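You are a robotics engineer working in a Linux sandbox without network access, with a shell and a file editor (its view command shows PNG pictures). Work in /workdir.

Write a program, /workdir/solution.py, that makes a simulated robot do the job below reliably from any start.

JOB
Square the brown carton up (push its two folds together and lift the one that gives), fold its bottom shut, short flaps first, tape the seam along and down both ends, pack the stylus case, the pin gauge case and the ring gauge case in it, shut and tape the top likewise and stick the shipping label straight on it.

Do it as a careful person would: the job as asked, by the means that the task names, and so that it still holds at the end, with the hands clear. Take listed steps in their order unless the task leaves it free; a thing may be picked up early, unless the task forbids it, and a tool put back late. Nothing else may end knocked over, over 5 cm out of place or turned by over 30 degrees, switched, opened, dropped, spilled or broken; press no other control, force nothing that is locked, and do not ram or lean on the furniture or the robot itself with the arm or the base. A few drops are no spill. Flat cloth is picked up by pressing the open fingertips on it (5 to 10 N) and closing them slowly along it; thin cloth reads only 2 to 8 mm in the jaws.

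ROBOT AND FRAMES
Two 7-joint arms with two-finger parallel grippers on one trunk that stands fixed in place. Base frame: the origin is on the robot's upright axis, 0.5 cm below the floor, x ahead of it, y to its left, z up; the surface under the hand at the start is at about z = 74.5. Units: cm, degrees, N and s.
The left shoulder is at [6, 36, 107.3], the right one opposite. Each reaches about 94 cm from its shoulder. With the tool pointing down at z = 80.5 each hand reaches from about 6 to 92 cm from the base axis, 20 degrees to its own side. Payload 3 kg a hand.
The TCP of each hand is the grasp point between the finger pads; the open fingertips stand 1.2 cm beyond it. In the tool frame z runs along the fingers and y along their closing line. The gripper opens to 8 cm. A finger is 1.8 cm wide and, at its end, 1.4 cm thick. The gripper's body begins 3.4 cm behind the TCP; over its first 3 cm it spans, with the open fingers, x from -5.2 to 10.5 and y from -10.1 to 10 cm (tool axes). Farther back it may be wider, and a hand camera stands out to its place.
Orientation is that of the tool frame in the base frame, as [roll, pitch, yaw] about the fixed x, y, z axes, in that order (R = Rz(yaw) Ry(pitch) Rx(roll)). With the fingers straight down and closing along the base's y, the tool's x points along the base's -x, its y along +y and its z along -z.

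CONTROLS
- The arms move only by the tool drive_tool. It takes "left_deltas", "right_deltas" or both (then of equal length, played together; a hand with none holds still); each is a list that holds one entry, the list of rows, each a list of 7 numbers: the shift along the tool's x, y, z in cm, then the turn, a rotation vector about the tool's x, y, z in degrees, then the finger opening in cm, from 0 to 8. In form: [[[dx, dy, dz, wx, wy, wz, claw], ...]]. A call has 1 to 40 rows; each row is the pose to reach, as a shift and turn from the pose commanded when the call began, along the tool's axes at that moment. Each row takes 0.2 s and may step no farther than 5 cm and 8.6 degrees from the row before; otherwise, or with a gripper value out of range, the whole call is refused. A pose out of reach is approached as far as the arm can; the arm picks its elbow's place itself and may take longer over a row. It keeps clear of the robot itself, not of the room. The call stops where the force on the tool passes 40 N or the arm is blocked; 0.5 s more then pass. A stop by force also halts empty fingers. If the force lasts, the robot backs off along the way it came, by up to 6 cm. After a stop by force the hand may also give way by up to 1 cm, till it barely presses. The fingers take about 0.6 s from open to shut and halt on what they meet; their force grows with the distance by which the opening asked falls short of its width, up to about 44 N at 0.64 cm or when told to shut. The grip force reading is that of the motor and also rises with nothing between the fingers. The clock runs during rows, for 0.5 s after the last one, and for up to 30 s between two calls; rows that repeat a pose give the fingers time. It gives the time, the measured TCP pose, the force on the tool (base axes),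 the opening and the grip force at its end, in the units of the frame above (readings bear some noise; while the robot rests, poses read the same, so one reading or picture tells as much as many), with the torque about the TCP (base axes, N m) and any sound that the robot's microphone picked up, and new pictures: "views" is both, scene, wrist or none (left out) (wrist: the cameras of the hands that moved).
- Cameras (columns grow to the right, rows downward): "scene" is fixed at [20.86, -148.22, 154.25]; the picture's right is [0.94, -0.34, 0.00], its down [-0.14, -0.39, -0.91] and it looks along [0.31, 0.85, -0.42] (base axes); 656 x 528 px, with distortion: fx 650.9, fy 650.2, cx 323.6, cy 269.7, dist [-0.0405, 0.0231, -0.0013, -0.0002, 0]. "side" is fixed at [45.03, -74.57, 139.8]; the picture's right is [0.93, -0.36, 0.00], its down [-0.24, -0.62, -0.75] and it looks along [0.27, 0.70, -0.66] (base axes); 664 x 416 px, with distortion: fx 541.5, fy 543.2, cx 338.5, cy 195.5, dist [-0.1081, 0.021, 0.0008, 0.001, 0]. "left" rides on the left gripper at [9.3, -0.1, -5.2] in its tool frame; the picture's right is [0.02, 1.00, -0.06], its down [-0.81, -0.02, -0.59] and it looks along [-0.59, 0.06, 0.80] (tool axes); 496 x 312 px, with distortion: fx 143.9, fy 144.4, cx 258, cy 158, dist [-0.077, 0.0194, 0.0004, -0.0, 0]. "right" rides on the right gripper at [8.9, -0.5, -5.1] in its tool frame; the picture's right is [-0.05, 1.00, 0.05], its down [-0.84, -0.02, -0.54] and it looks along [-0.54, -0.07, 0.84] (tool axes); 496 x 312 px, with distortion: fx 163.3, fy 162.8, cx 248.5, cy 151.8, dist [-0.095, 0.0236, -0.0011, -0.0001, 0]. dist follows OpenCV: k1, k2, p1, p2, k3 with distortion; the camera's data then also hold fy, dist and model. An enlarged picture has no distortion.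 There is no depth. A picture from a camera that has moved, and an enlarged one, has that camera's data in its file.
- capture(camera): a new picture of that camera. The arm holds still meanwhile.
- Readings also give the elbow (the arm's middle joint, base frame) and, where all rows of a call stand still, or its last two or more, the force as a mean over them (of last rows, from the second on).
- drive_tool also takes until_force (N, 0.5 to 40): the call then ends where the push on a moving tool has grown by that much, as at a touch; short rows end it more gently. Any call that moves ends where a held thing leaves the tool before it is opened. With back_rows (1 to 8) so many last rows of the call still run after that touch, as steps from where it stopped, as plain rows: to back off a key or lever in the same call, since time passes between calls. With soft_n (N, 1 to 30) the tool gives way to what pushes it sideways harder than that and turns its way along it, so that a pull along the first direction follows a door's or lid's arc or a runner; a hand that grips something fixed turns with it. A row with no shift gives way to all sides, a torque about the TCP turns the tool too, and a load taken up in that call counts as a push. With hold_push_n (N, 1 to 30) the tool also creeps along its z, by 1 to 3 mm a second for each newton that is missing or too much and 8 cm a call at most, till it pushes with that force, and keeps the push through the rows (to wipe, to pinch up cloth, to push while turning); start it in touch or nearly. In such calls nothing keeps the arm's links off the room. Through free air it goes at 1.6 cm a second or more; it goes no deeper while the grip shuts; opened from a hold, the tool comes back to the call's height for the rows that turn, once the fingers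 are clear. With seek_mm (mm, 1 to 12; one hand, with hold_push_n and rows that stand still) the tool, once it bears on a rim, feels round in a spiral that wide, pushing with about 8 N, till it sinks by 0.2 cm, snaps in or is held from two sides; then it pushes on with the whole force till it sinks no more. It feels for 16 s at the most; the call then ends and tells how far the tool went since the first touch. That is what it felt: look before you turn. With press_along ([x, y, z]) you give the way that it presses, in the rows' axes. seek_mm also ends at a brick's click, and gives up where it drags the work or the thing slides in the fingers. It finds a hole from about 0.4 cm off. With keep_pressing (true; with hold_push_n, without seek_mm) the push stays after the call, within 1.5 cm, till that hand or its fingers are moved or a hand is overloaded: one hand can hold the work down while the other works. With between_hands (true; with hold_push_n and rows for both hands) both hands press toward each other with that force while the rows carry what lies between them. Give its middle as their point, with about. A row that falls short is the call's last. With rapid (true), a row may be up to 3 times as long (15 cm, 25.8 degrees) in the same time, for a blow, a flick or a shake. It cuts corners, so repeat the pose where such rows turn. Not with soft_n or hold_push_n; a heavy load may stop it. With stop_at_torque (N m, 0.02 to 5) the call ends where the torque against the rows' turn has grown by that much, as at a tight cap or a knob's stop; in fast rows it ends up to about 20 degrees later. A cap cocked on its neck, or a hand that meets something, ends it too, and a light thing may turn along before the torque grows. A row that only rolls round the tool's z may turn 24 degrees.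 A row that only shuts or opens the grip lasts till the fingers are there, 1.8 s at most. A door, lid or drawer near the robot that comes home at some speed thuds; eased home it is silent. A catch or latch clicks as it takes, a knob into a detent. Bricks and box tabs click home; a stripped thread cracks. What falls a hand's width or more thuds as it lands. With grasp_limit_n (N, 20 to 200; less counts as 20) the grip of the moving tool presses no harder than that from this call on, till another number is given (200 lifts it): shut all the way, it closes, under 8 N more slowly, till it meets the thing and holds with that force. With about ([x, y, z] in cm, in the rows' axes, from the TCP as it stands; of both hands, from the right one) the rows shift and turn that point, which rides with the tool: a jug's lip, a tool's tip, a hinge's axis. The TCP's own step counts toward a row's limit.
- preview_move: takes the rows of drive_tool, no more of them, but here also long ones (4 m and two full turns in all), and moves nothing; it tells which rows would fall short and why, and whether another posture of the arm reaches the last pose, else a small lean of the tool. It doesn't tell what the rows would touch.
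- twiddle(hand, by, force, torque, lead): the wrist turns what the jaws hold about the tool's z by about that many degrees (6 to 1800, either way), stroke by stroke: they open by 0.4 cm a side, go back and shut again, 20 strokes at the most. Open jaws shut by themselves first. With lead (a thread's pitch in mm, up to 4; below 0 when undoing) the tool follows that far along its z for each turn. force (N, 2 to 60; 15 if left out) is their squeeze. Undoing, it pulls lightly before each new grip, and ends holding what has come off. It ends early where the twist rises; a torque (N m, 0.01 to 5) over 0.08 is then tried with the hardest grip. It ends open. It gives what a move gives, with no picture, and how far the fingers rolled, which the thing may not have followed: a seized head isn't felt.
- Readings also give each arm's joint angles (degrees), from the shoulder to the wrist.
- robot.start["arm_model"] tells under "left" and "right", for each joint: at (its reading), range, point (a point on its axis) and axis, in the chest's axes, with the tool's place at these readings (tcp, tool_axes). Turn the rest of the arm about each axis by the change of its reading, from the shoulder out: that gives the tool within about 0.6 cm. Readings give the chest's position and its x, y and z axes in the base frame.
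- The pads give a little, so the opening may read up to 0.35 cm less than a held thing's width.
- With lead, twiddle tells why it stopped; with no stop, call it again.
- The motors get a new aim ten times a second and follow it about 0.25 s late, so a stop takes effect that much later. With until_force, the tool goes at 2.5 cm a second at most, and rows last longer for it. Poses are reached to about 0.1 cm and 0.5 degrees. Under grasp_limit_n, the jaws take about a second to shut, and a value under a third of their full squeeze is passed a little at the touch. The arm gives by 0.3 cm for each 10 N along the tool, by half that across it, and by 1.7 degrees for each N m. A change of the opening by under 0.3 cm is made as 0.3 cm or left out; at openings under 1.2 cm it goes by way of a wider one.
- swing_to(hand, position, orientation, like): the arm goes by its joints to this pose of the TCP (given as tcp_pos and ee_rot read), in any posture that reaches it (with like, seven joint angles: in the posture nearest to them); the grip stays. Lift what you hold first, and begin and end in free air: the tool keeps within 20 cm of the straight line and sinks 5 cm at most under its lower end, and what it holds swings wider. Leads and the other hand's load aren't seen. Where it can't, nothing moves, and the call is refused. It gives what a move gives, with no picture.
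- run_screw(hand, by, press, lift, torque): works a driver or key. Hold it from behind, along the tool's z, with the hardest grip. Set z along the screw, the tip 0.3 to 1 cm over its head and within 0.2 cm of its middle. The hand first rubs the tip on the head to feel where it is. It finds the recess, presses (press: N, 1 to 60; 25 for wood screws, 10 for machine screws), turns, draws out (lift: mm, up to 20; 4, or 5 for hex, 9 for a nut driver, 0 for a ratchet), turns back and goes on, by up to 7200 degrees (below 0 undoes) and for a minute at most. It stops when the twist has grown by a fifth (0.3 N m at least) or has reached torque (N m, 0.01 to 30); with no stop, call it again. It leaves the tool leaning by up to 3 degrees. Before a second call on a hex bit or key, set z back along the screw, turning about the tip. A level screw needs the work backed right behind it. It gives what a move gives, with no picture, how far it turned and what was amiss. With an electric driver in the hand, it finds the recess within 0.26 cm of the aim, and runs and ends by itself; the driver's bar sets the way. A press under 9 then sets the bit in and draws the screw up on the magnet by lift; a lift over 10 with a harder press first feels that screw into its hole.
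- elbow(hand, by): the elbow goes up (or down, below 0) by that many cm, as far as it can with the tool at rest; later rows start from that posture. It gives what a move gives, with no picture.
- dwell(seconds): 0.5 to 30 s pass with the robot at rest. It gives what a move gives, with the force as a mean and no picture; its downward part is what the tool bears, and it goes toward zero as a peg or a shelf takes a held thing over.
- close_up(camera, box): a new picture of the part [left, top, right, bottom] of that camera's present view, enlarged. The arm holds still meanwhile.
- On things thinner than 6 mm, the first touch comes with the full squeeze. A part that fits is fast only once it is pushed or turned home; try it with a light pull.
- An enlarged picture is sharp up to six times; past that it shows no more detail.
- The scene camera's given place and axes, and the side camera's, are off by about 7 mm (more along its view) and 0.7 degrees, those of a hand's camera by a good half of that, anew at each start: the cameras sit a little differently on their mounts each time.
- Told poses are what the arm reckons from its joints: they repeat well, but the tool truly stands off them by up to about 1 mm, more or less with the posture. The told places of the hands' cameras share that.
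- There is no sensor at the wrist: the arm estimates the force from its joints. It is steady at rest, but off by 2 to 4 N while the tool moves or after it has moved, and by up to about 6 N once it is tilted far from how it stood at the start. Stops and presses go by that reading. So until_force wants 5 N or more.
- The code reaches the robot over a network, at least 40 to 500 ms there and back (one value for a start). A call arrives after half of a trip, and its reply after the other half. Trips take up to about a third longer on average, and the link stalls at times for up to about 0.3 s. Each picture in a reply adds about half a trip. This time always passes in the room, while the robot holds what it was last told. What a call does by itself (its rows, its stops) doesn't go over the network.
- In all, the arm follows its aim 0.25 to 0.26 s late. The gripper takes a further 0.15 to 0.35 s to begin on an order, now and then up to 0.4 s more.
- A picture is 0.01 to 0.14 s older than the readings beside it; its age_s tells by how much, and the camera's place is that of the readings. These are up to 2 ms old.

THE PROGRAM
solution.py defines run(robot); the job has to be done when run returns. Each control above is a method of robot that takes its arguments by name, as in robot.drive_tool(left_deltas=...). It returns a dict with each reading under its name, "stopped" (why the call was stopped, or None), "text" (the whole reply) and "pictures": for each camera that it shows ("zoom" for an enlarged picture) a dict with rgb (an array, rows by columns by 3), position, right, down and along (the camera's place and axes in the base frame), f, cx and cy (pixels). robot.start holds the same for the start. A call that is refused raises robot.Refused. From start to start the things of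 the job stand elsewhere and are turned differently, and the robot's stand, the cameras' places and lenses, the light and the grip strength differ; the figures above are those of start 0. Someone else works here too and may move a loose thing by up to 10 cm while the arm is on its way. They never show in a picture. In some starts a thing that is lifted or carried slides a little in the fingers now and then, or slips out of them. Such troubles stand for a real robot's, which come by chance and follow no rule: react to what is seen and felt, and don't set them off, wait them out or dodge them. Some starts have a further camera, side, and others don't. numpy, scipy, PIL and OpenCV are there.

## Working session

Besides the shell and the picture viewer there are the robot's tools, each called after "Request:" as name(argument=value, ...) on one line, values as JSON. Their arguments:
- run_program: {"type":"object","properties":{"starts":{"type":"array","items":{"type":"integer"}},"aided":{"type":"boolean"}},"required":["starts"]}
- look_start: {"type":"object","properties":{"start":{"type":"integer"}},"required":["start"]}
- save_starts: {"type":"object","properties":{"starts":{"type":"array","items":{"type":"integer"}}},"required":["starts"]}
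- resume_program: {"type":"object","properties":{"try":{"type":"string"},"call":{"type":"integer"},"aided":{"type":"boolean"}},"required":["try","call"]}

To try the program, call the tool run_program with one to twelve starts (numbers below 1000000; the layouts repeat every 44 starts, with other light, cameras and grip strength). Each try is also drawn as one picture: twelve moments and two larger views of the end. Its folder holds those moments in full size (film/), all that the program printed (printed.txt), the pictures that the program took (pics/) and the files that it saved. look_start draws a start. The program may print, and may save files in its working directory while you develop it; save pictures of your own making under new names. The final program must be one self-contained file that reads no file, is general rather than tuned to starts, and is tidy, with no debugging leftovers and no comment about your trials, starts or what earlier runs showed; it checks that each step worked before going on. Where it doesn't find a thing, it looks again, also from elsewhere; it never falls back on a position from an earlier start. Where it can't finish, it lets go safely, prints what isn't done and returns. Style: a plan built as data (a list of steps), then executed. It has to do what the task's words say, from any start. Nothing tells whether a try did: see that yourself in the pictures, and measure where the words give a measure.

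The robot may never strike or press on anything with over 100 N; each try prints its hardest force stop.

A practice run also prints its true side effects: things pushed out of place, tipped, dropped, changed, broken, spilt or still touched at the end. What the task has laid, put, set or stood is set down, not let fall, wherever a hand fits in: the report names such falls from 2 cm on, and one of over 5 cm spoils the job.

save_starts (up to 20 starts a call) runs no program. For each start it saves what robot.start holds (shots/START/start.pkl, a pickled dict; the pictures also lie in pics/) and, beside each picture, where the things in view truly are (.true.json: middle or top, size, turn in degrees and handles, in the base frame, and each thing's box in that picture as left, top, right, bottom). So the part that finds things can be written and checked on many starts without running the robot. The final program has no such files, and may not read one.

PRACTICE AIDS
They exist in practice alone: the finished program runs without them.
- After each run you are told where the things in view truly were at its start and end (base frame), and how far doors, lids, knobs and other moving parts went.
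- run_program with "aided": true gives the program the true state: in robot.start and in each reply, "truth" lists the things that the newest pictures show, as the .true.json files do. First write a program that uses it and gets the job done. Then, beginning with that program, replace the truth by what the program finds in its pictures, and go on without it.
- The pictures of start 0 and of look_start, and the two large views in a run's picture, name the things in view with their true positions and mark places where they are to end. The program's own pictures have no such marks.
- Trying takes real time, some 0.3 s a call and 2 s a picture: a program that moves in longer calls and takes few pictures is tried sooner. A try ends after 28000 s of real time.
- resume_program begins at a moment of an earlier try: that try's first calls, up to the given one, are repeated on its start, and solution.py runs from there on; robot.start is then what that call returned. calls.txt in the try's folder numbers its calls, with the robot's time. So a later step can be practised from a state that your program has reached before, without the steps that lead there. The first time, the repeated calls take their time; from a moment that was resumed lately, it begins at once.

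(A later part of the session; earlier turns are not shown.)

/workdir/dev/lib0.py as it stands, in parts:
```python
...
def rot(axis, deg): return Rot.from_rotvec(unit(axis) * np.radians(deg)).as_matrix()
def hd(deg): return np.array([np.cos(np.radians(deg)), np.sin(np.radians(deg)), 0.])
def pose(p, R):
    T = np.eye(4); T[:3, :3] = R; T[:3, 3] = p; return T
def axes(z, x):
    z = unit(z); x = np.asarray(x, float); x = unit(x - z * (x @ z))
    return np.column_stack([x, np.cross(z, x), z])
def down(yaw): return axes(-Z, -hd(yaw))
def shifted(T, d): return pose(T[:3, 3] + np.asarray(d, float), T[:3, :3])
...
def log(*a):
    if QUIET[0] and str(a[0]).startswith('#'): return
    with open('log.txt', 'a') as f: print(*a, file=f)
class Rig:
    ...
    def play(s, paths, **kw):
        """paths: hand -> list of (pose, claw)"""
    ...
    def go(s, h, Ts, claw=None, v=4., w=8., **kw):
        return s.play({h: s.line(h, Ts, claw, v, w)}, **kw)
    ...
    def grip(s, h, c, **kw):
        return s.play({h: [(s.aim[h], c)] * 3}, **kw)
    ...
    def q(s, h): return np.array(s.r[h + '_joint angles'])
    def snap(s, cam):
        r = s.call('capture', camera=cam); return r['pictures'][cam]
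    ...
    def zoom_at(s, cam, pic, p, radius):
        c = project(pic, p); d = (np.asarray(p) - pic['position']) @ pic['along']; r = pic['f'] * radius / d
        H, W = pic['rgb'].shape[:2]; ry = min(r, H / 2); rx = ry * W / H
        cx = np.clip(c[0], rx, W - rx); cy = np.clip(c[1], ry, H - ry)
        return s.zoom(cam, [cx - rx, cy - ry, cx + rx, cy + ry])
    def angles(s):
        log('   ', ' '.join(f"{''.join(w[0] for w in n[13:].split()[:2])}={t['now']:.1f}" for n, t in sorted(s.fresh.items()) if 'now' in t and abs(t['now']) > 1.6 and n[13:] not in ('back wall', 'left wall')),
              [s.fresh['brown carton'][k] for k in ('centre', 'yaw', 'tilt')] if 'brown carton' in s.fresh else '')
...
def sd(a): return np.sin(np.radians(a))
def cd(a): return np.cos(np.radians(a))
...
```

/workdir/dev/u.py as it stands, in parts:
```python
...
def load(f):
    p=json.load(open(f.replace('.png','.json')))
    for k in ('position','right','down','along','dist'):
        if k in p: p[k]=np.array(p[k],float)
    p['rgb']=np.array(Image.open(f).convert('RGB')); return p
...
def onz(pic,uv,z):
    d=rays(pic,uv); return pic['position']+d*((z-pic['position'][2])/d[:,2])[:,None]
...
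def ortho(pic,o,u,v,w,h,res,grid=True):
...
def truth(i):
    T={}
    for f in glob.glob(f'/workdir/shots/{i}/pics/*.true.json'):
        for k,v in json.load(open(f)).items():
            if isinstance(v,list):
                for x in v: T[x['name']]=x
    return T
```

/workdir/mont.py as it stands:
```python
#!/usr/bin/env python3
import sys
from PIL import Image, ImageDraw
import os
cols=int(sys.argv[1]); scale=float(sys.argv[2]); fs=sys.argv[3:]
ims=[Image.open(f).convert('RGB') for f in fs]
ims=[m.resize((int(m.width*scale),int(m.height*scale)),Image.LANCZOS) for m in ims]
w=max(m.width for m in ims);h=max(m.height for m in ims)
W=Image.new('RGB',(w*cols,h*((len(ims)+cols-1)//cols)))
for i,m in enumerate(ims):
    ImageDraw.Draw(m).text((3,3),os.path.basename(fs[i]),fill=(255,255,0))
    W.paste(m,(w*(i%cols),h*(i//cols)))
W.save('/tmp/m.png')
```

View /tmp/m.png

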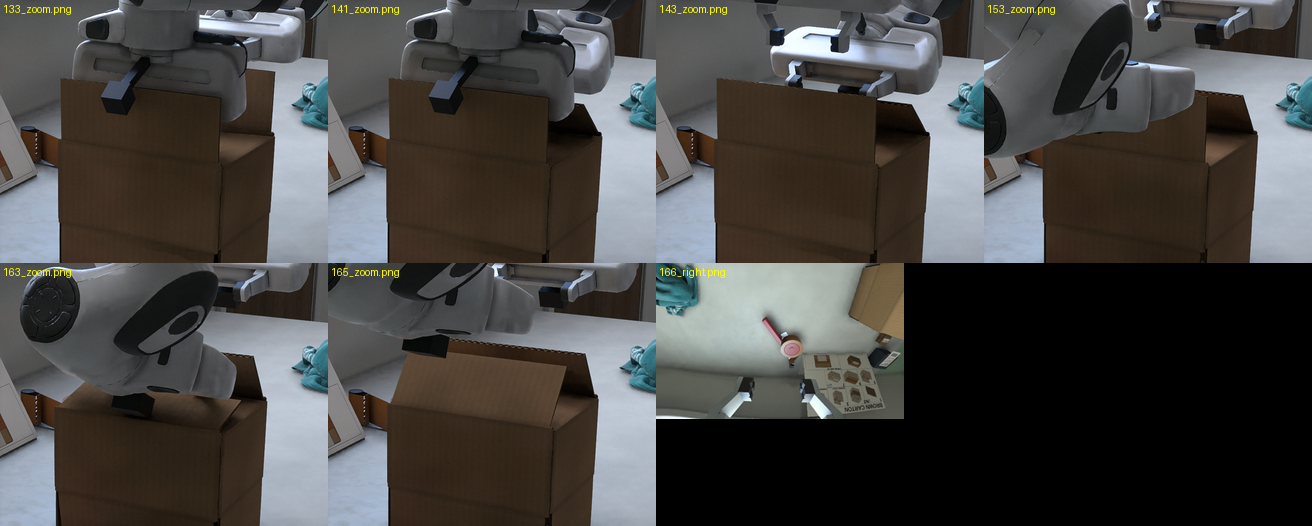

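```bash
cd /workdir && ls && cat dev/lib0.py
```

```text
__pycache__
dev
ex.sh
last.sh
mont.py
pics
runs
see.sh
shots
solution.py
start0
import numpy as np, cv2, pickle, time
from scipy.spatial.transform import Rotation as Rot
np.set_printoptions(precision=2, suppress=True, linewidth=200)
Z = np.array([0., 0., 1.])
def unit(v):
    v = np.asarray(v, float); return v / np.linalg.norm(v)
def rot(axis, deg): return Rot.from_rotvec(unit(axis) * np.radians(deg)).as_matrix()
def hd(deg): return np.array([np.cos(np.radians(deg)), np.sin(np.radians(deg)), 0.])
def pose(p, R):
    T = np.eye(4); T[:3, :3] = R; T[:3, 3] = p; return T
def axes(z, x):
    z = unit(z); x = np.asarray(x, float); x = unit(x - z * (x @ z))
    return np.column_stack([x, np.cross(z, x), z])
def down(yaw): return axes(-Z, -hd(yaw))
def shifted(T, d): return pose(T[:3, 3] + np.asarray(d, float), T[:3, :3])
def turned(T, c, axis, deg):
    R = rot(axis, deg); return pose(c + R @ (T[:3, 3] - c), R @ T[:3, :3])
def gap(A, B):
    return np.linalg.norm(A[:3, 3] - B[:3, 3]), np.degrees(Rot.from_matrix(A[:3, :3].T @ B[:3, :3]).magnitude())
def blend(A, B, s):
    w = Rot.from_matrix(A[:3, :3].T @ B[:3, :3]).as_rotvec()
    return pose(A[:3, 3] + s * (B[:3, 3] - A[:3, 3]), A[:3, :3] @ Rot.from_rotvec(s * w).as_matrix())

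QUIET = [0]
def log(*a):
    if QUIET[0] and str(a[0]).startswith('#'): return
    with open('log.txt', 'a') as f: print(*a, file=f)
class Rig:
    def __init__(s, robot):
        s.robot = robot; s.r = robot.start; s.n = 0
        s.aim = {h: s.at(h) for h in ('left', 'right')}
        s.claw = {h: (0. if s.r[h + '_gripper_force'] > 10 else min(8., max(0, s.r[h + '_finger_gap']))) for h in s.aim}
        s.truth = {}; s.note(robot.start)
    def note(s, r):
        s.fresh = {t['name']: t for t in r.get('truth') or []}
        s.truth.update(s.fresh)
    def at(s, h):
        return pose(s.r[h + '_tcp_pos'], Rot.from_euler('xyz', s.r[h + '_ee_rot'], degrees=True).as_matrix())
    def force(s, h): return np.array(s.r[h + '_contact_force'])
    def call(s, name, **kw):
        r = getattr(s.robot, name)(**kw); s.n += 1
        if 'left_tcp_pos' in r: s.r = r
        if r.get('truth'): s.note(r)
        return r
    def extra(s, r):
        skip = ('stops so far', 't:', 'left_', 'right_', 'chest')
        return ' | '.join(l for l in r['text'].split('\n') if l and not l.startswith(skip) and 'joints allow' not in l)
    def play(s, paths, **kw):
        """paths: hand -> list of (pose, claw)"""
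        n = max(len(p) for p in paths.values()); i = 0
        paths = {h: list(p) + [p[-1]] * (n - len(p)) for h, p in paths.items()}
        while i < n:
            j = min(n, i + 40)
            for h, p in paths.items():
                for k in range(i, j):
                    if gap(s.aim[h], p[k][0])[1] > 165: j = k; break
            args = {}
            for h, p in paths.items():
                inv = np.linalg.inv(s.aim[h]); rows = []
                for T, c in p[i:j]:
                    D = inv @ T
                    rows.append([float(v) for v in (*D[:3, 3], *Rot.from_matrix(D[:3, :3]).as_rotvec(degrees=True), c)])
                args[h + '_deltas'] = [rows]
            r = s.call('drive_tool', **args, **kw)
            msg = f"#{s.n} t={r['t']}"
            for h, p in paths.items():
                s.aim[h], s.claw[h] = p[j - 1]
                e = gap(s.aim[h], s.at(h))
                msg += f" {h[0]}:{s.at(h)[:3,3]} e={e[0]:.2f},{e[1]:.1f} F={s.force(h)} g={r[h+'_finger_gap']}"
                if r['stopped'] or e[0] > 1.5 or e[1] > 6 or kw.get('hold_push_n') or kw.get('soft_n'): s.aim[h] = s.at(h)
            log(msg, s.extra(r).replace("the force on the tool changed by as much as was asked; the commanded pose now lies on the row's line, as far along as the tool got", "TOUCH")[:160])
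            if 'out of reach' in r['text'] or r['stopped'] and 'as was asked' not in r['stopped']:
                s.snap('scene'); raise RuntimeError(r['stopped'])
            if r['stopped']: return r
            i = j
        return r
    def line(s, h, Ts, claw=None, v=4., w=8.):
        out = []; A = s.aim[h]; c = s.claw[h] if claw is None else claw
        for B in (Ts if isinstance(Ts, list) else [Ts]):
            d, a = gap(A, B); n = max(1, int(np.ceil(max(d / v, a / w))))
            out += [(blend(A, B, (k + 1) / n), c) for k in range(n)]; A = B
        return out
    def go(s, h, Ts, claw=None, v=4., w=8., **kw):
        return s.play({h: s.line(h, Ts, claw, v, w)}, **kw)
    def both(s, L, R, claw=None, v=4., w=8., **kw):
        return s.play({'left': s.line('left', L, claw, v, w), 'right': s.line('right', R, claw, v, w)}, **kw)
    def grip(s, h, c, **kw):
        return s.play({h: [(s.aim[h], c)] * 3}, **kw)
    def swing(s, h, T, like=None):
        kw = {} if like is None else {'like': [float(x) for x in like]}
        r = s.call('swing_to', hand=h, position=[float(x) for x in T[:3, 3]], orientation=[float(x) for x in Rot.from_matrix(T[:3, :3]).as_euler('xyz', degrees=True)], **kw)
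        s.aim[h] = s.at(h); log(f'#{s.n} swing', h, gap(T, s.aim[h]), s.q(h), s.extra(r)); return r
    def q(s, h): return np.array(s.r[h + '_joint angles'])
    def snap(s, cam):
        r = s.call('capture', camera=cam); return r['pictures'][cam]
    def zoom(s, cam, box):
        return s.call('close_up', camera=cam, box=[int(b) for b in box])['pictures']['zoom']
    def zoom_at(s, cam, pic, p, radius):
        c = project(pic, p); d = (np.asarray(p) - pic['position']) @ pic['along']; r = pic['f'] * radius / d
        H, W = pic['rgb'].shape[:2]; ry = min(r, H / 2); rx = ry * W / H
        cx = np.clip(c[0], rx, W - rx); cy = np.clip(c[1], ry, H - ry)
        return s.zoom(cam, [cx - rx, cy - ry, cx + rx, cy + ry])
    def angles(s):
        log('   ', ' '.join(f"{''.join(w[0] for w in n[13:].split()[:2])}={t['now']:.1f}" for n, t in sorted(s.fresh.items()) if 'now' in t and abs(t['now']) > 1.6 and n[13:] not in ('back wall', 'left wall')),
              [s.fresh['brown carton'][k] for k in ('centre', 'yaw', 'tilt')] if 'brown carton' in s.fresh else '')
def project(pic, P):
    d = np.asarray(P, float) - pic['position']
    z = d @ pic['along']; x = d @ pic['right'] / z; y = d @ pic['down'] / z
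    if pic.get('dist') is not None:
        k1, k2, p1, p2, k3 = pic['dist']; r2 = x * x + y * y; g = 1 + r2 * (k1 + r2 * (k2 + r2 * k3))
        x, y = x * g + 2 * p1 * x * y + p2 * (r2 + 2 * x * x), y * g + p1 * (r2 + 2 * y * y) + 2 * p2 * x * y
    return np.stack([pic['f'] * x + pic['cx'], pic.get('fy', pic['f']) * y + pic['cy']], -1)
def campose(target, d, dist, x):
    d = unit(d); R = axes(d, x) @ rot([0, 1, 0], 34)
    return pose(np.asarray(target) - d * dist - R @ np.array([9, 0, -5.1]), R)
X=np.array([1.,0,0]);Y=np.array([0,1.,0])
def sd(a): return np.sin(np.radians(a))
def cd(a): return np.cos(np.radians(a))
TIPX = np.array([[.6, 0, 1.2], [-.6, 0, 1.2], [.9, 0, .9], [-.9, 0, .9]])
def reach(R, n): return (TIPX @ R.T @ n).max()
```

```bash
cd /workdir && cat ex.sh see.sh last.sh && ls dev && cat dev/s4.py && cat dev/g1.py
```

```text
#!/bin/bash
# usage: ex.sh name  (reads experiment from stdin)
cat > /workdir/dev/$1.py; cat /workdir/dev/lib0.py /workdir/dev/$1.py > /workdir/solution.py; python3 -m py_compile /workdir/solution.py; date
#!/bin/bash
# see.sh cols scale [glob]
D=$(/workdir/last.sh); echo $D; cat $D/log.txt; F=$(ls $D/pics/${3:-*}.png | grep -v '/000_'); [ -n "$F" ] && /workdir/mont.py $1 $2 $F; tail -1 $D/calls.txt
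#!/bin/bash
ls -d /workdir/runs/* | sort -V | tail -${1:-1}
e1.py
e2.py
e3.py
e4.py
g1.py
kin.py
lib0.py
s1.py
s2.py
s3.py
s4.py
u.py
def run(robot):
    g = Rig(robot)
    pic = g.snap('scene')
    def see(): g.zoom_at('scene', pic, [54, -16, 92], 15); g.angles()
    O = np.array([55.35, -15.8, 92.2]); W = 14.8
    def F(n, a, up=None):
        lean = np.interp(a, [10, 45, 70], [88, 72, 65]); pre = np.interp(a, [12, 30, 50, 80], [.8, .5, .35, .25]) if up is None else -up
        R = axes(n * sd(lean) - Z * cd(lean), Z); m = n * cd(a) - Z * sd(a); t = n * sd(a) + Z * cd(a)
        return pose(O - n * W / 2 + 7.4 * t - .2 * m - pre * Z - R @ [-.9, 0, np.interp(a, [60, 90], [0, 2])], R)
    H = pose(O + 3 * Y + .5 * Z, axes(-Z, Y))
    g.both(shifted(H, 12*Z) @ pose([10,0,0], np.eye(3)), shifted(F(Y, 0, 5), -5*Y), claw=8)
    g.both(shifted(H, 12*Z), F(Y, 0, 1))
    g.go('left', shifted(H, 4.7*Z))
    g.play({'left': [(shifted(H, z*Z), c) for z, c in ((3.9,8),(3.2,7.5),(2.4,7.1),(1.6,6.7),(.8,6.4),(0,6.4))]}); see()
    for a in (0, 10, 20, 30, 40, 50):
        g.go('right', F(Y, a), v=.5); g.angles(); log(g.force('left'))
    see()
    g.go('left', shifted(H, 12*Z + 2*Y), v=2); see()
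    assert g.truth['brown carton front bottom flap']['now'] > 35
    g.go('left', [shifted(H, 14*Z + 12*Y), shifted(F(-Y, 0, 5), 5*Y), F(-Y, 0, 1)], claw=8)
    for a in (60, 70, 80, 90):
        g.go('right', F(Y, a), v=.5); g.angles()
    g.go('right', [F(Y, 70, 0), F(Y, 50, 2), shifted(F(Y, 50, 6), -8*Y)], v=1); see()
    for a in (0, 10, 20, 30, 45, 60, 75, 90):
        g.go('left', F(-Y, a), v=.5); g.angles()
    see()
    g.go('left', [F(-Y, 70, 0), F(-Y, 50, 2), shifted(F(-Y, 50, 6), 8*Y)], v=1); see()
    g.go('right', pose([65, -55, 110], down(0)), claw=5, views='wrist'); log(g.fresh.get('red tape gun'))
X=np.array([1.,0,0]);Y=np.array([0,1.,0])
def run(robot):
    g = Rig(robot)
    GT = pose([5, 0, -.3], axes(-Z, -X) @ rot(Y, -17))
    def P(x, h, phi, y=-3, yaw=0):
        R = rot(Z, yaw) @ rot(Y, phi) @ np.column_stack([-Z, X, -Y])
        return pose(np.array([x, y, 76.35 + h]) - R @ [23.4, -3.6, 0], R) @ GT
    pic = g.snap('left')
    def see(x): g.zoom_at('left', pic, [x, -3, 78], 10); log('   T', g.r['right_wrist_torque'])
    g.go('right', P(60, 2, -45))
    g.go('right', P(60, -.7, -45), v=.4); g.call('dwell', seconds=1)
    g.go('right', P(52, -.7, -45), v=.7); see(56)
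    g.go('right', P(60, -.7, -45), v=.7); see(56)
    g.go('right', [P(60, 2, -45), P(60, 2, 0), P(60, 2, 35)])
    g.go('right', P(60, -.7, 35), v=.4); g.call('dwell', seconds=1)
    g.go('right', P(52, -.7, 35), v=.7); see(56)
    g.go('right', [P(52, 3, 35), P(55, 4, 0)])
    g.go('left', campose([64, 0, 78], [.5, -1, -1], 42, Z)); pic = g.snap('left')
    g.go('right', [P(66, 4, -10, .3, -35), P(66, 2, -20, .3, -70)])
    g.go('right', P(66, -.7, -20, .3, -70), v=.4); g.call('dwell', seconds=1); see(64)
    g.go('right', P(63.3, -.7, -20, 7.8, -70), v=.6); see(64)
    g.go('right', P(63.3, 3, -20, 7.8, -70), v=.6); see(64)
```

```bash
cd /workdir && cat dev/u.py dev/s1.py dev/s2.py dev/s3.py dev/e4.py; ls runs | tail -3; ls runs/030_start2/pics | tail -5
```

```text
import json, numpy as np, cv2, glob, pickle
from PIL import Image
from lib0 import *
def load(f):
    p=json.load(open(f.replace('.png','.json')))
    for k in ('position','right','down','along','dist'):
        if k in p: p[k]=np.array(p[k],float)
    p['rgb']=np.array(Image.open(f).convert('RGB')); return p
def rays(pic,uv):
    uv=np.asarray(uv,float).reshape(-1,1,2)
    K=np.array([[pic['f'],0,pic['cx']],[0,pic.get('fy',pic['f']),pic['cy']],[0,0,1]])
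    xy=cv2.undistortPoints(uv,K,pic.get('dist')).reshape(-1,2)
    return xy[:,:1]*pic['right']+xy[:,1:]*pic['down']+pic['along']
def onz(pic,uv,z):
    d=rays(pic,uv); return pic['position']+d*((z-pic['position'][2])/d[:,2])[:,None]
def tri(obs):
    A=np.zeros((3,3));b=np.zeros(3)
    for pic,uv in obs:
        d=unit(rays(pic,uv)[0]);M=np.eye(3)-np.outer(d,d);A+=M;b+=M@pic['position']
    return np.linalg.solve(A,b)
def ortho(pic,o,u,v,w,h,res,grid=True):
    a,b=np.meshgrid(np.arange(w[0],w[1],1/res),np.arange(h[1],h[0],-1/res))
    uv=project(pic,o+a[...,None]*u+b[...,None]*v).astype(np.float32)
    im=cv2.remap(pic['rgb'],uv[...,0],uv[...,1],cv2.INTER_CUBIC)
    if grid:
      for x in range(int(w[0]),int(w[1])+1):
        for y in range(int(h[0]),int(h[1])+1):
            cv2.circle(im,(int((x-w[0])*res),int((h[1]-y)*res)),2 if x%5==0 and y%5==0 else 1,(255,255,0),-1)
        cv2.putText(im,str(x),(int((x-w[0])*res)-6,12),0,.35,(0,255,0))
      for y in range(int(h[0]),int(h[1])+1): cv2.putText(im,str(y),(0,int((h[1]-y)*res)+3),0,.35,(0,255,0))
    return im
def truth(i):
    T={}
    for f in glob.glob(f'/workdir/shots/{i}/pics/*.true.json'):
        for k,v in json.load(open(f)).items():
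            if isinstance(v,list):
                for x in v: T[x['name']]=x
    return T
def run(robot):
    g = Rig(robot)
    pic = g.snap('scene')
    def see(): g.zoom_at('scene', pic, [54, -25, 86], 22); g.angles()
    g.go('right', [shifted(g.aim['right'], [0,-3,8]), pose([55, -50, 105], down(0))])
    g.go('left', [shifted(g.aim['left'], [0, 3, 12]), pose([45, 25, 115], down(0))])
    d = -Y*np.cos(np.radians(56.6))+Z*np.sin(np.radians(56.6))
    R = axes(X - d, -d)
    T = pose([42.9, -40.5, 83.35], R)
    g.go('right', [shifted(T, [-2, -3, 14]), shifted(T, -4*X)], claw=3); log(g.q('right'))
    g.go('right', T, v=1.5); see()
    g.grip('right', 0); g.angles()
    T1 = shifted(T, 4*Z)
    g.go('right', T1, v=1); see()
    T2 = pose([58, -33, 74.85+24.1-.6+3], rot(Y, 90) @ R)
    g.go('right', [shifted(blend(T1, T2, .5), 6*Z), T2], v=2, w=5); see(); log(g.q('right'))
    g.go('right', shifted(T2, -3*Z), v=.5); see()
    g.grip('right', 3); g.go('right', shifted(T2, 8*Z)); see()
    for n, t in g.fresh.items():
        if 'carton' in n: log(n, t.get('centre'), t.get('pivot'), t.get('axis'))
def run(robot):
    g = Rig(robot)
    pic = g.snap('scene')
    def see(): g.zoom_at('scene', pic, [54, -16, 90], 15); g.angles()
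    h = unit([.83, -.55, 0]); n = np.cross(Z, h); P = np.array([56.0, -31.7, 91.8])
    T = pose(P + 6.2 * Z, axes(-Z, -h))
    g.go('right', [shifted(T, 8*Z), T], v=2); g.grip('right', 0)
    O0 = np.array([58.55, -22, 91.8]); O = np.array([54, -16, 91.8])
    T = shifted(turned(T, O0, Z, 25), O - O0)
    g.go('right', T, v=1); g.grip('right', 3); g.go('right', shifted(T, 6*Z)); g.angles()
    L = 19.7
    def F(n, a, off=0, r=2.2, lean=65):
        R = axes(n * sd(lean) - Z * cd(lean), Z); m = n * cd(a) - Z * sd(a)
        return pose(O - n * L / 2 + r * (n * sd(a) + Z * cd(a)) - m * (.2 + off + reach(R, m)), R)
    def FF(a, off=0, **kw): g.both(F(-Y, a, off), F(Y, a, off), claw=6, **kw)
    g.both(shifted(F(-Y, 0, 4), 10*Z), shifted(F(Y, 0, 4), 10*Z), claw=6)
    FF(0, 4); FF(0, 2.5); FF(0, 0, v=.4); see()
    for a in (15, 30, 45, 60, 75, 90, 100, 110, 120):
        FF(a, v=.3); g.angles()
        if a in (45, 90, 120): see()
    for a in (100, 90, 75, 60):
        FF(a, v=.3); g.angles()
    g.both(shifted(g.aim['left'], 5*Y+3*Z), shifted(g.aim['right'], -5*Y+3*Z), v=1); see()
def run(robot):
    g = Rig(robot)
    pic = g.snap('scene')
    def see(): g.zoom_at('scene', pic, [54, -16, 90], 15); g.angles()
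    O = np.array([55.25, -15.7, 92.2]); W = 14.8
    g.both(pose([50, 20, 112], g.aim['left'][:3,:3]), shifted(g.aim['right'], 12*Z))
    T = pose([47.7, -15.8, 98.4], axes(-Z, hd(93)))
    g.go('right', [shifted(T, 6*Z), T], claw=3); g.grip('right', 0)
    T2 = turned(T, O, Z, 88)
    g.go('right', [shifted(turned(T, O, Z, a), Z) for a in (0, 30, 60, 88)] + [T2], v=1); g.grip('right', 3); g.go('right', shifted(T2, 6*Z)); g.angles()
    O[:2] = (np.array(g.truth['brown carton']['centre']) + g.truth['brown carton back wall']['centre'])[:2] / 2 if 'brown carton back wall' in g.fresh else O[:2]
    for n, t in g.fresh.items():
        if 'carton' in n and 'top' not in n: log(n, t.get('centre'), t.get('pivot'))
    def F(n, a, off=0, r=4, lean=65):
        R = axes(n * sd(lean) - Z * cd(lean), Z); m = n * cd(a) - Z * sd(a); t = n * sd(a) + Z * cd(a)
        return pose(O - n * W / 2 + (r - R @ [-.75, 0, 1.05] @ t) * t - m * (.2 + off + reach(R, m)), R)
    def FF(a, off=0, **kw): g.both(F(-Y, a, off), F(Y, a, off), claw=6, **kw)
    g.both(shifted(F(-Y, 0, 4), 8*Z), shifted(F(Y, 0, 4), 8*Z), claw=6)
    FF(0, 2.5); FF(0, 0, v=.6); see()
    for a in (15, 30, 45, 60, 75, 90, 95, 100):
        FF(a, v=.5); g.angles()
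        if a in (60, 100): see()
    for a in (85, 70, 50):
        FF(a, v=.5); g.angles()
    g.both(shifted(g.aim['left'], 5*Y+5*Z), shifted(g.aim['right'], -5*Y+5*Z), v=2); see()
    g.go('right', pose([65, -55, 110], down(0)), claw=5, views='wrist'); log(g.fresh.get('red tape gun'))
def run(robot):
    g = Rig(robot)
    L = 19.7; W = 14.4
    pic = g.snap('scene')
    c = np.array([54.2, -25.0, 74.85]); e = hd(-90); b = np.cross(e, Z)
    A = c - e * L / 2; B = A + (L + W) * e; Hn = A + L * e + .4 * Z
    def d(a): return e * np.cos(np.radians(a)) + Z * np.sin(np.radians(a))
    def PL(x, h, lean):
        R = axes(d(lean - 90), Z); return pose(A + x * e + h * Z - R @ [.75, 0, 1.05], R)
    def PR(p, lean, gp):
        R = axes(d(-90 - lean), b); return pose(p - R @ np.array([0, gp / 2 * np.sign(R[:, 1] @ e), 1.2]), R), gp
    def see(): g.zoom_at('scene', pic, c + 5 * Z, 22); g.angles()
    g.aim = {'left': PL(.1, 1.3, 45), 'right': PR(Hn + (W - .3) * d(64), 25, 4)[0]}
    def V(t, pre): return PR(Hn + W * d(t) - pre * Z, np.interp(t, [64, 85], [25, 9]), 4)
    g.aim['right'] = V(135, .5)[0]; g.aim['left'] = g.at('left')
    g.play({'right': [V(t, .5) for t in (131, 131, 131, 131)]}); g.angles()
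    g.play({'right': [V(t, .5) for t in range(130, 89, -5)] + [V(90, .5)] * 3}); g.angles()
    g.go('left', PL(-.4, 3, 60))
    for t in (90, 80, 70, 60, 50):
        g.go('right', V(t, -.05)[0], v=.7); g.call('dwell', seconds=.6); log(g.force('left'), g.force('right')); g.angles()
    see()
028_start2
029_start2
030_start2
163_zoom.png
165_zoom.json
165_zoom.png
166_right.json
166_right.png
```

View /workdir/runs/030_start2/pics/166_right.png

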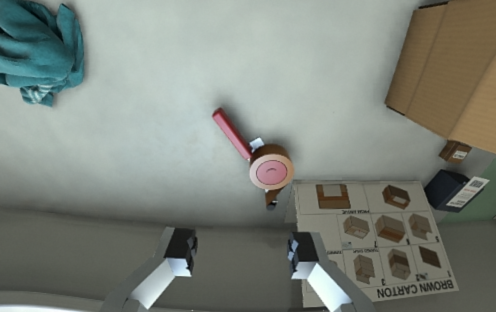

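View /workdir/start0/pics/000_side.png

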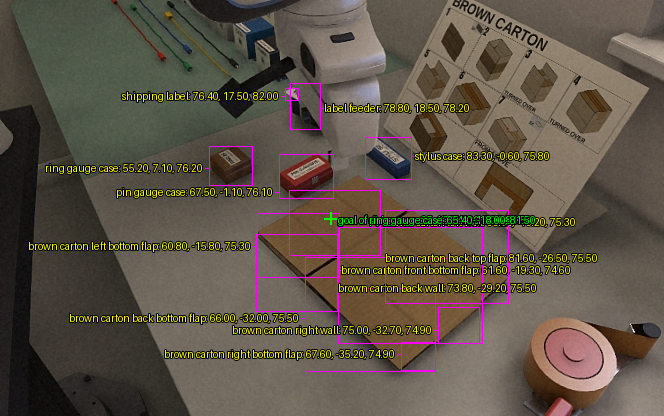

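```bash
cd /workdir/dev && python3 -c "
from u import *
p=load('../runs/030_start2/pics/166_right.png')
print(onz(p,[[215.5,111.5],[248,155]],74.85+4.5), onz(p,[[271.5,173]],74.85+5.3), onz(p,[[271.5,206]],74.85+5.3))
im=ortho(p,np.array([0,0,74.85+4.5]),-Y,X,(40,75),(60,100),20)
Image.fromarray(im).save('/tmp/m.png')
print(truth(2).keys())
for i in range(40):
    t=truth(i).get('red tape gun')
    if t and i<3: print(i,t)
"; cat ../runs/017_start1/log.txt | head -30; ls ../runs
```

```text
[[ 68.32 -61.43  79.35]
 [ 78.42 -54.28  79.35]] [[ 82.77 -48.34  80.15]] [[ 94.36 -46.93  80.15]]
dict_keys(['brown carton', 'stylus case', 'brown carton inside', 'pin gauge case', 'ring gauge case', 'shipping label', 'brown carton back bottom flap', 'brown carton right bottom flap', 'brown carton back wall', 'brown carton right wall', 'brown carton front bottom flap', 'brown carton left bottom flap', 'brown carton back top flap', 'brown carton right top flap', 'brown carton left wall', 'brown carton front top flap'])
1 {'name': 'red tape gun', 'centre': [75.2, -26.1, 76.9], 'size': [30.7, 12.5, 5.8], 'yaw': 39.0, 'tilt': 0, 'foot_top_z': [74.0, 79.8], 'handles': [[69.0, -33.3, 76.9]], 'box': [-37, 184, 63, 254]}
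#1 t=2.4 r:[ 72.91 -30.21  86.56] e=0.07,0.2 F=[1.  0.5 0.1] g=5.0 
#2 t=4.2 r:[ 72.95 -30.15  76.62] e=0.07,0.1 F=[1.7 0.5 1.5] g=5.0 
[2.0, 0.2, 1.4] [0.01, 0.07, -0.06]
#4 t=7.3 r:[ 72.91 -30.15  76.6 ] e=0.02,0.1 F=[2.1 0.3 1. ] g=2.2 
#5 t=9.3 r:[ 72.85 -30.18  88.53] e=0.08,0.7 F=[ 1.2 -0.3 -3.7] g=2.2 
[1.7, -1.2, -2.9] [-0.11, 0.29, -0.22] 23.2
{'name': 'red tape gun', 'centre': [75.2, -26.1, 87.5], 'size': [30.7, 12.5, 5.8], 'yaw': 39.0, 'tilt': 17, 'foot_top_z': [80.3, 94.8], 'handles': [[69.3, -33.1, 90.3]]}
003_start1
004_start1
005_start2
006_start2
007_start2
008_start2
009_start2
010_start2
011_start2
012_start2
013_start2
014_start2
015_start2
016_start2
017_start1
018_start1
019_start1
020_start1
021_start1
022_start1
023_start2
024_start2
025_start2
026_start2
027_start2
028_start2
029_start2
030_start2
```

View /tmp/m.png

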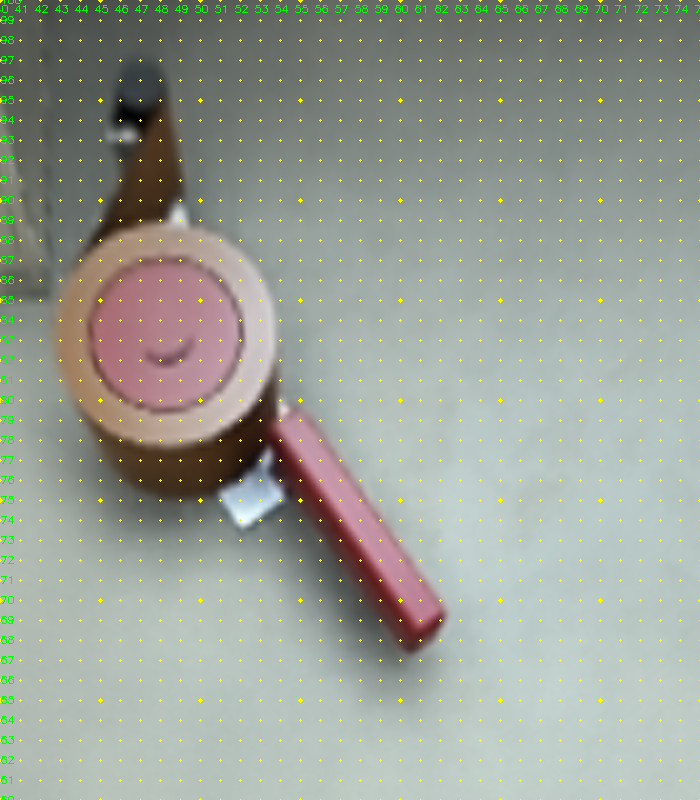

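```bash
cd /workdir && ./ex.sh t1 <<'E'
def run(robot):
    g = Rig(robot)
    pic = g.snap('scene')
    def see(x=56, r=16): g.zoom_at('scene', pic, [x, -16, 92], r); g.angles()
    O = np.array([55.5, -15.7, 92.2]); W = 14.8
    G0 = pose([73.7, -58.1, 77.75], rot(Z, 34.8))
    T = G0 @ pose([5, 0, -.3], axes(-Z, -X))
    def H(a, r=5.2):
        return pose(O - 7 * hd(2) + (r * cd(a) + .2 * sd(a) + 1.2) * Z, down(2)), min(8, 2 * (W / 2 - r * sd(a) + .2 * cd(a)))
    g.go('left', [shifted(g.aim['left'], 8*Z), shifted(H(40)[0], 8 * Z)], claw=8)
    g.go('right', [shifted(T, 8 * Z), T], claw=5); g.grip('right', 0); g.go('right', shifted(T, 15 * Z), v=2)
    GT = pose([5, 0, -.3], axes(-Z, -X) @ rot(Y, -17))
    def P(x, z, phi):
        R = rot(Z, 2) @ rot(Y, phi) @ np.column_stack([-Z, X, -Y])
        return pose(O + x * hd(2) + z * Z - R @ [23.4, -3.6, 0], R) @ GT
    g.go('right', [shifted(T, [-15, 0, 32]), shifted(P(13, 10, 5), [-8, -25, 0]), P(13, 10, 5)]); log(g.q('right'))
    g.go('left', shifted(H(40)[0], Z))
    g.play({'left': [H(a) for a in range(40, 91, 5)]}); g.angles()
    g.go('left', shifted(H(90)[0], -.6 * Z), v=.3); see()
    for n, t in g.fresh.items():
        if 'carton' in n and 'top' not in n or 'gun' in n: log(n, t)
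    g.go('right', P(13, -5, 5), v=2); see()
E
```

```text
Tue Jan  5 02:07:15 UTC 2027
```

Request:
resume_program(try="030_start2", call=130, aided=true)

```text
start 2: the program ran to its end; ended at 235 s after 12 calls; force stops 0; side effects: parcel back bottom is still touched; parcel front bottom is still touched; parcel gun is still touched; picture: runs/031_start2/film.png
truly, at the start (base frame, cm): brown carton middle [64.6, -13.0, 75.0], turned -87.0 degrees; stylus case middle [64.8, 15.0, 76.2], turned -15.0 degrees; brown carton inside top [60.2, -13.2, 82.4], turned -87.0 degrees; pin gauge case middle [62.2, 3.1, 76.4], turned -134.0 degrees; ring gauge case middle [76.2, 5.6, 76.5], turned -95.0 degrees; shipping label middle [86.7, 12.5, 82.4], turned -100.0 degrees; brown carton back bottom flap middle [56.6, -27.9, 75.9], turned to 0.0 degrees (shut 90.0, open 0.0); brown carton right bottom flap middle [57.2, -30.5, 75.3], turned to -0.0 degrees (shut 90.0, open 0.0); brown carton back wall middle [65.3, -27.4, 75.9], turned to 178.0 degrees (shut 90.0, open 0.0); brown carton right wall middle [65.5, -30.1, 75.3], turned to 2.0 degrees (shut 90.0, open 0.0); brown carton front bottom flap middle [55.9, -13.5, 75.0], turned to 0.0 degrees (shut 90.0, open 0.0); brown carton left bottom flap middle [56.1, -10.8, 75.7], turned to 0.0 degrees (shut 90.0, open 0.0); brown carton back top flap middle [74.0, -27.0, 75.9], turned to 0.0 degrees (shut 90.0, open 0.0); brown carton right top flap middle [73.8, -29.6, 75.3], turned to -0.0 degrees (shut 90.0, open 0.0); brown carton left wall middle [64.5, -10.4, 75.7], turned to 2.0 degrees (shut 90.0, open 0.0); brown carton front top flap middle [73.3, -12.6, 75.0], turned to 0.0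 degrees (shut 90.0, open 0.0)
truly, at the end (base frame, cm): brown carton middle [55.8, -23.2, 87.2], turned 2.0 degrees; stylus case middle [64.8, 15.0, 76.2], turned -15.0 degrees; brown carton inside top [55.5, -15.8, 91.6], turned 2.0 degrees; pin gauge case middle [62.2, 3.1, 76.4], turned -134.0 degrees; ring gauge case middle [76.2, 5.6, 76.5], turned -95.0 degrees; shipping label middle [86.7, 12.5, 82.4], turned -100.0 degrees; brown carton left bottom flap middle [49.2, -16.0, 91.9], turned to 89.7 degrees (shut 90.0, open 0.0); brown carton left wall middle [45.5, -16.1, 87.2], turned to 89.9 degrees (shut 90.0, open 0.0); red tape gun middle [75.4, -16.5, 100.6], turned -104.0 degrees; brown carton front bottom flap middle [55.6, -19.5, 92.2], turned to 89.8 degrees (shut 90.0, open 0.0); brown carton back bottom flap middle [55.4, -12.1, 92.2], turned to 90.0 degrees (shut 90.0, open 0.0); brown carton back wall middle [55.3, -8.4, 87.2], turned to 90.1 degrees (shut 90.0, open 0.0); brown carton right bottom flap middle [61.9, -15.6, 91.9], turned to 89.7 degrees (shut 90.0, open 0.0); brown carton left top flap middle [45.5, -16.1, 78.9], turned to -0.0 degrees (shut 90.0, open 0.0); brown carton right wall middle [65.5, -15.5, 87.2], turned to 89.9 degrees (shut 90.0, open 0.0); brown carton front top flap middle [55.8, -23.2, 78.5], turned to 1.0 degrees (shut 90.0, open 0.0)
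truly, parts that move: brown carton back bottom flap turns from 90 (shut) to 0 (open) degrees: 0 at the start, -1.3 to 90 on the way, 90 at the end; brown carton right bottom flap turns from 90 (shut) to 0 (open) degrees: -0 at the start, -0 to 94.2 on the way, 89.7 at the end; brown carton back wall turns from 90 (shut) to 0 (open) degrees: 178 at the start, 90.1 to 178 on the way, 90.1 at the end; brown carton right wall turns from 90 (shut) to 0 (open) degrees: 2 at the start, 2 to 89.9 on the way, 89.9 at the end; brown carton front bottom flap turns from 90 (shut) to 0 (open) degrees: 0 at the start, -0.6 to 90 on the way, 89.8 at the end; brown carton left bottom flap turns from 90 (shut) to 0 (open) degrees: 0 at the start, 0 to 94.2 on the way, 89.7 at the end; brown carton back top flap turns from 90 (shut) to 0 (open) degrees: 0 at the start, -0.8 to 10.5 on the way, 1.2 at the end; brown carton right top flap turns from 90 (shut) to 0 (open) degrees: -0 at the start, -0 to -0 on the way, -0 at the end
```

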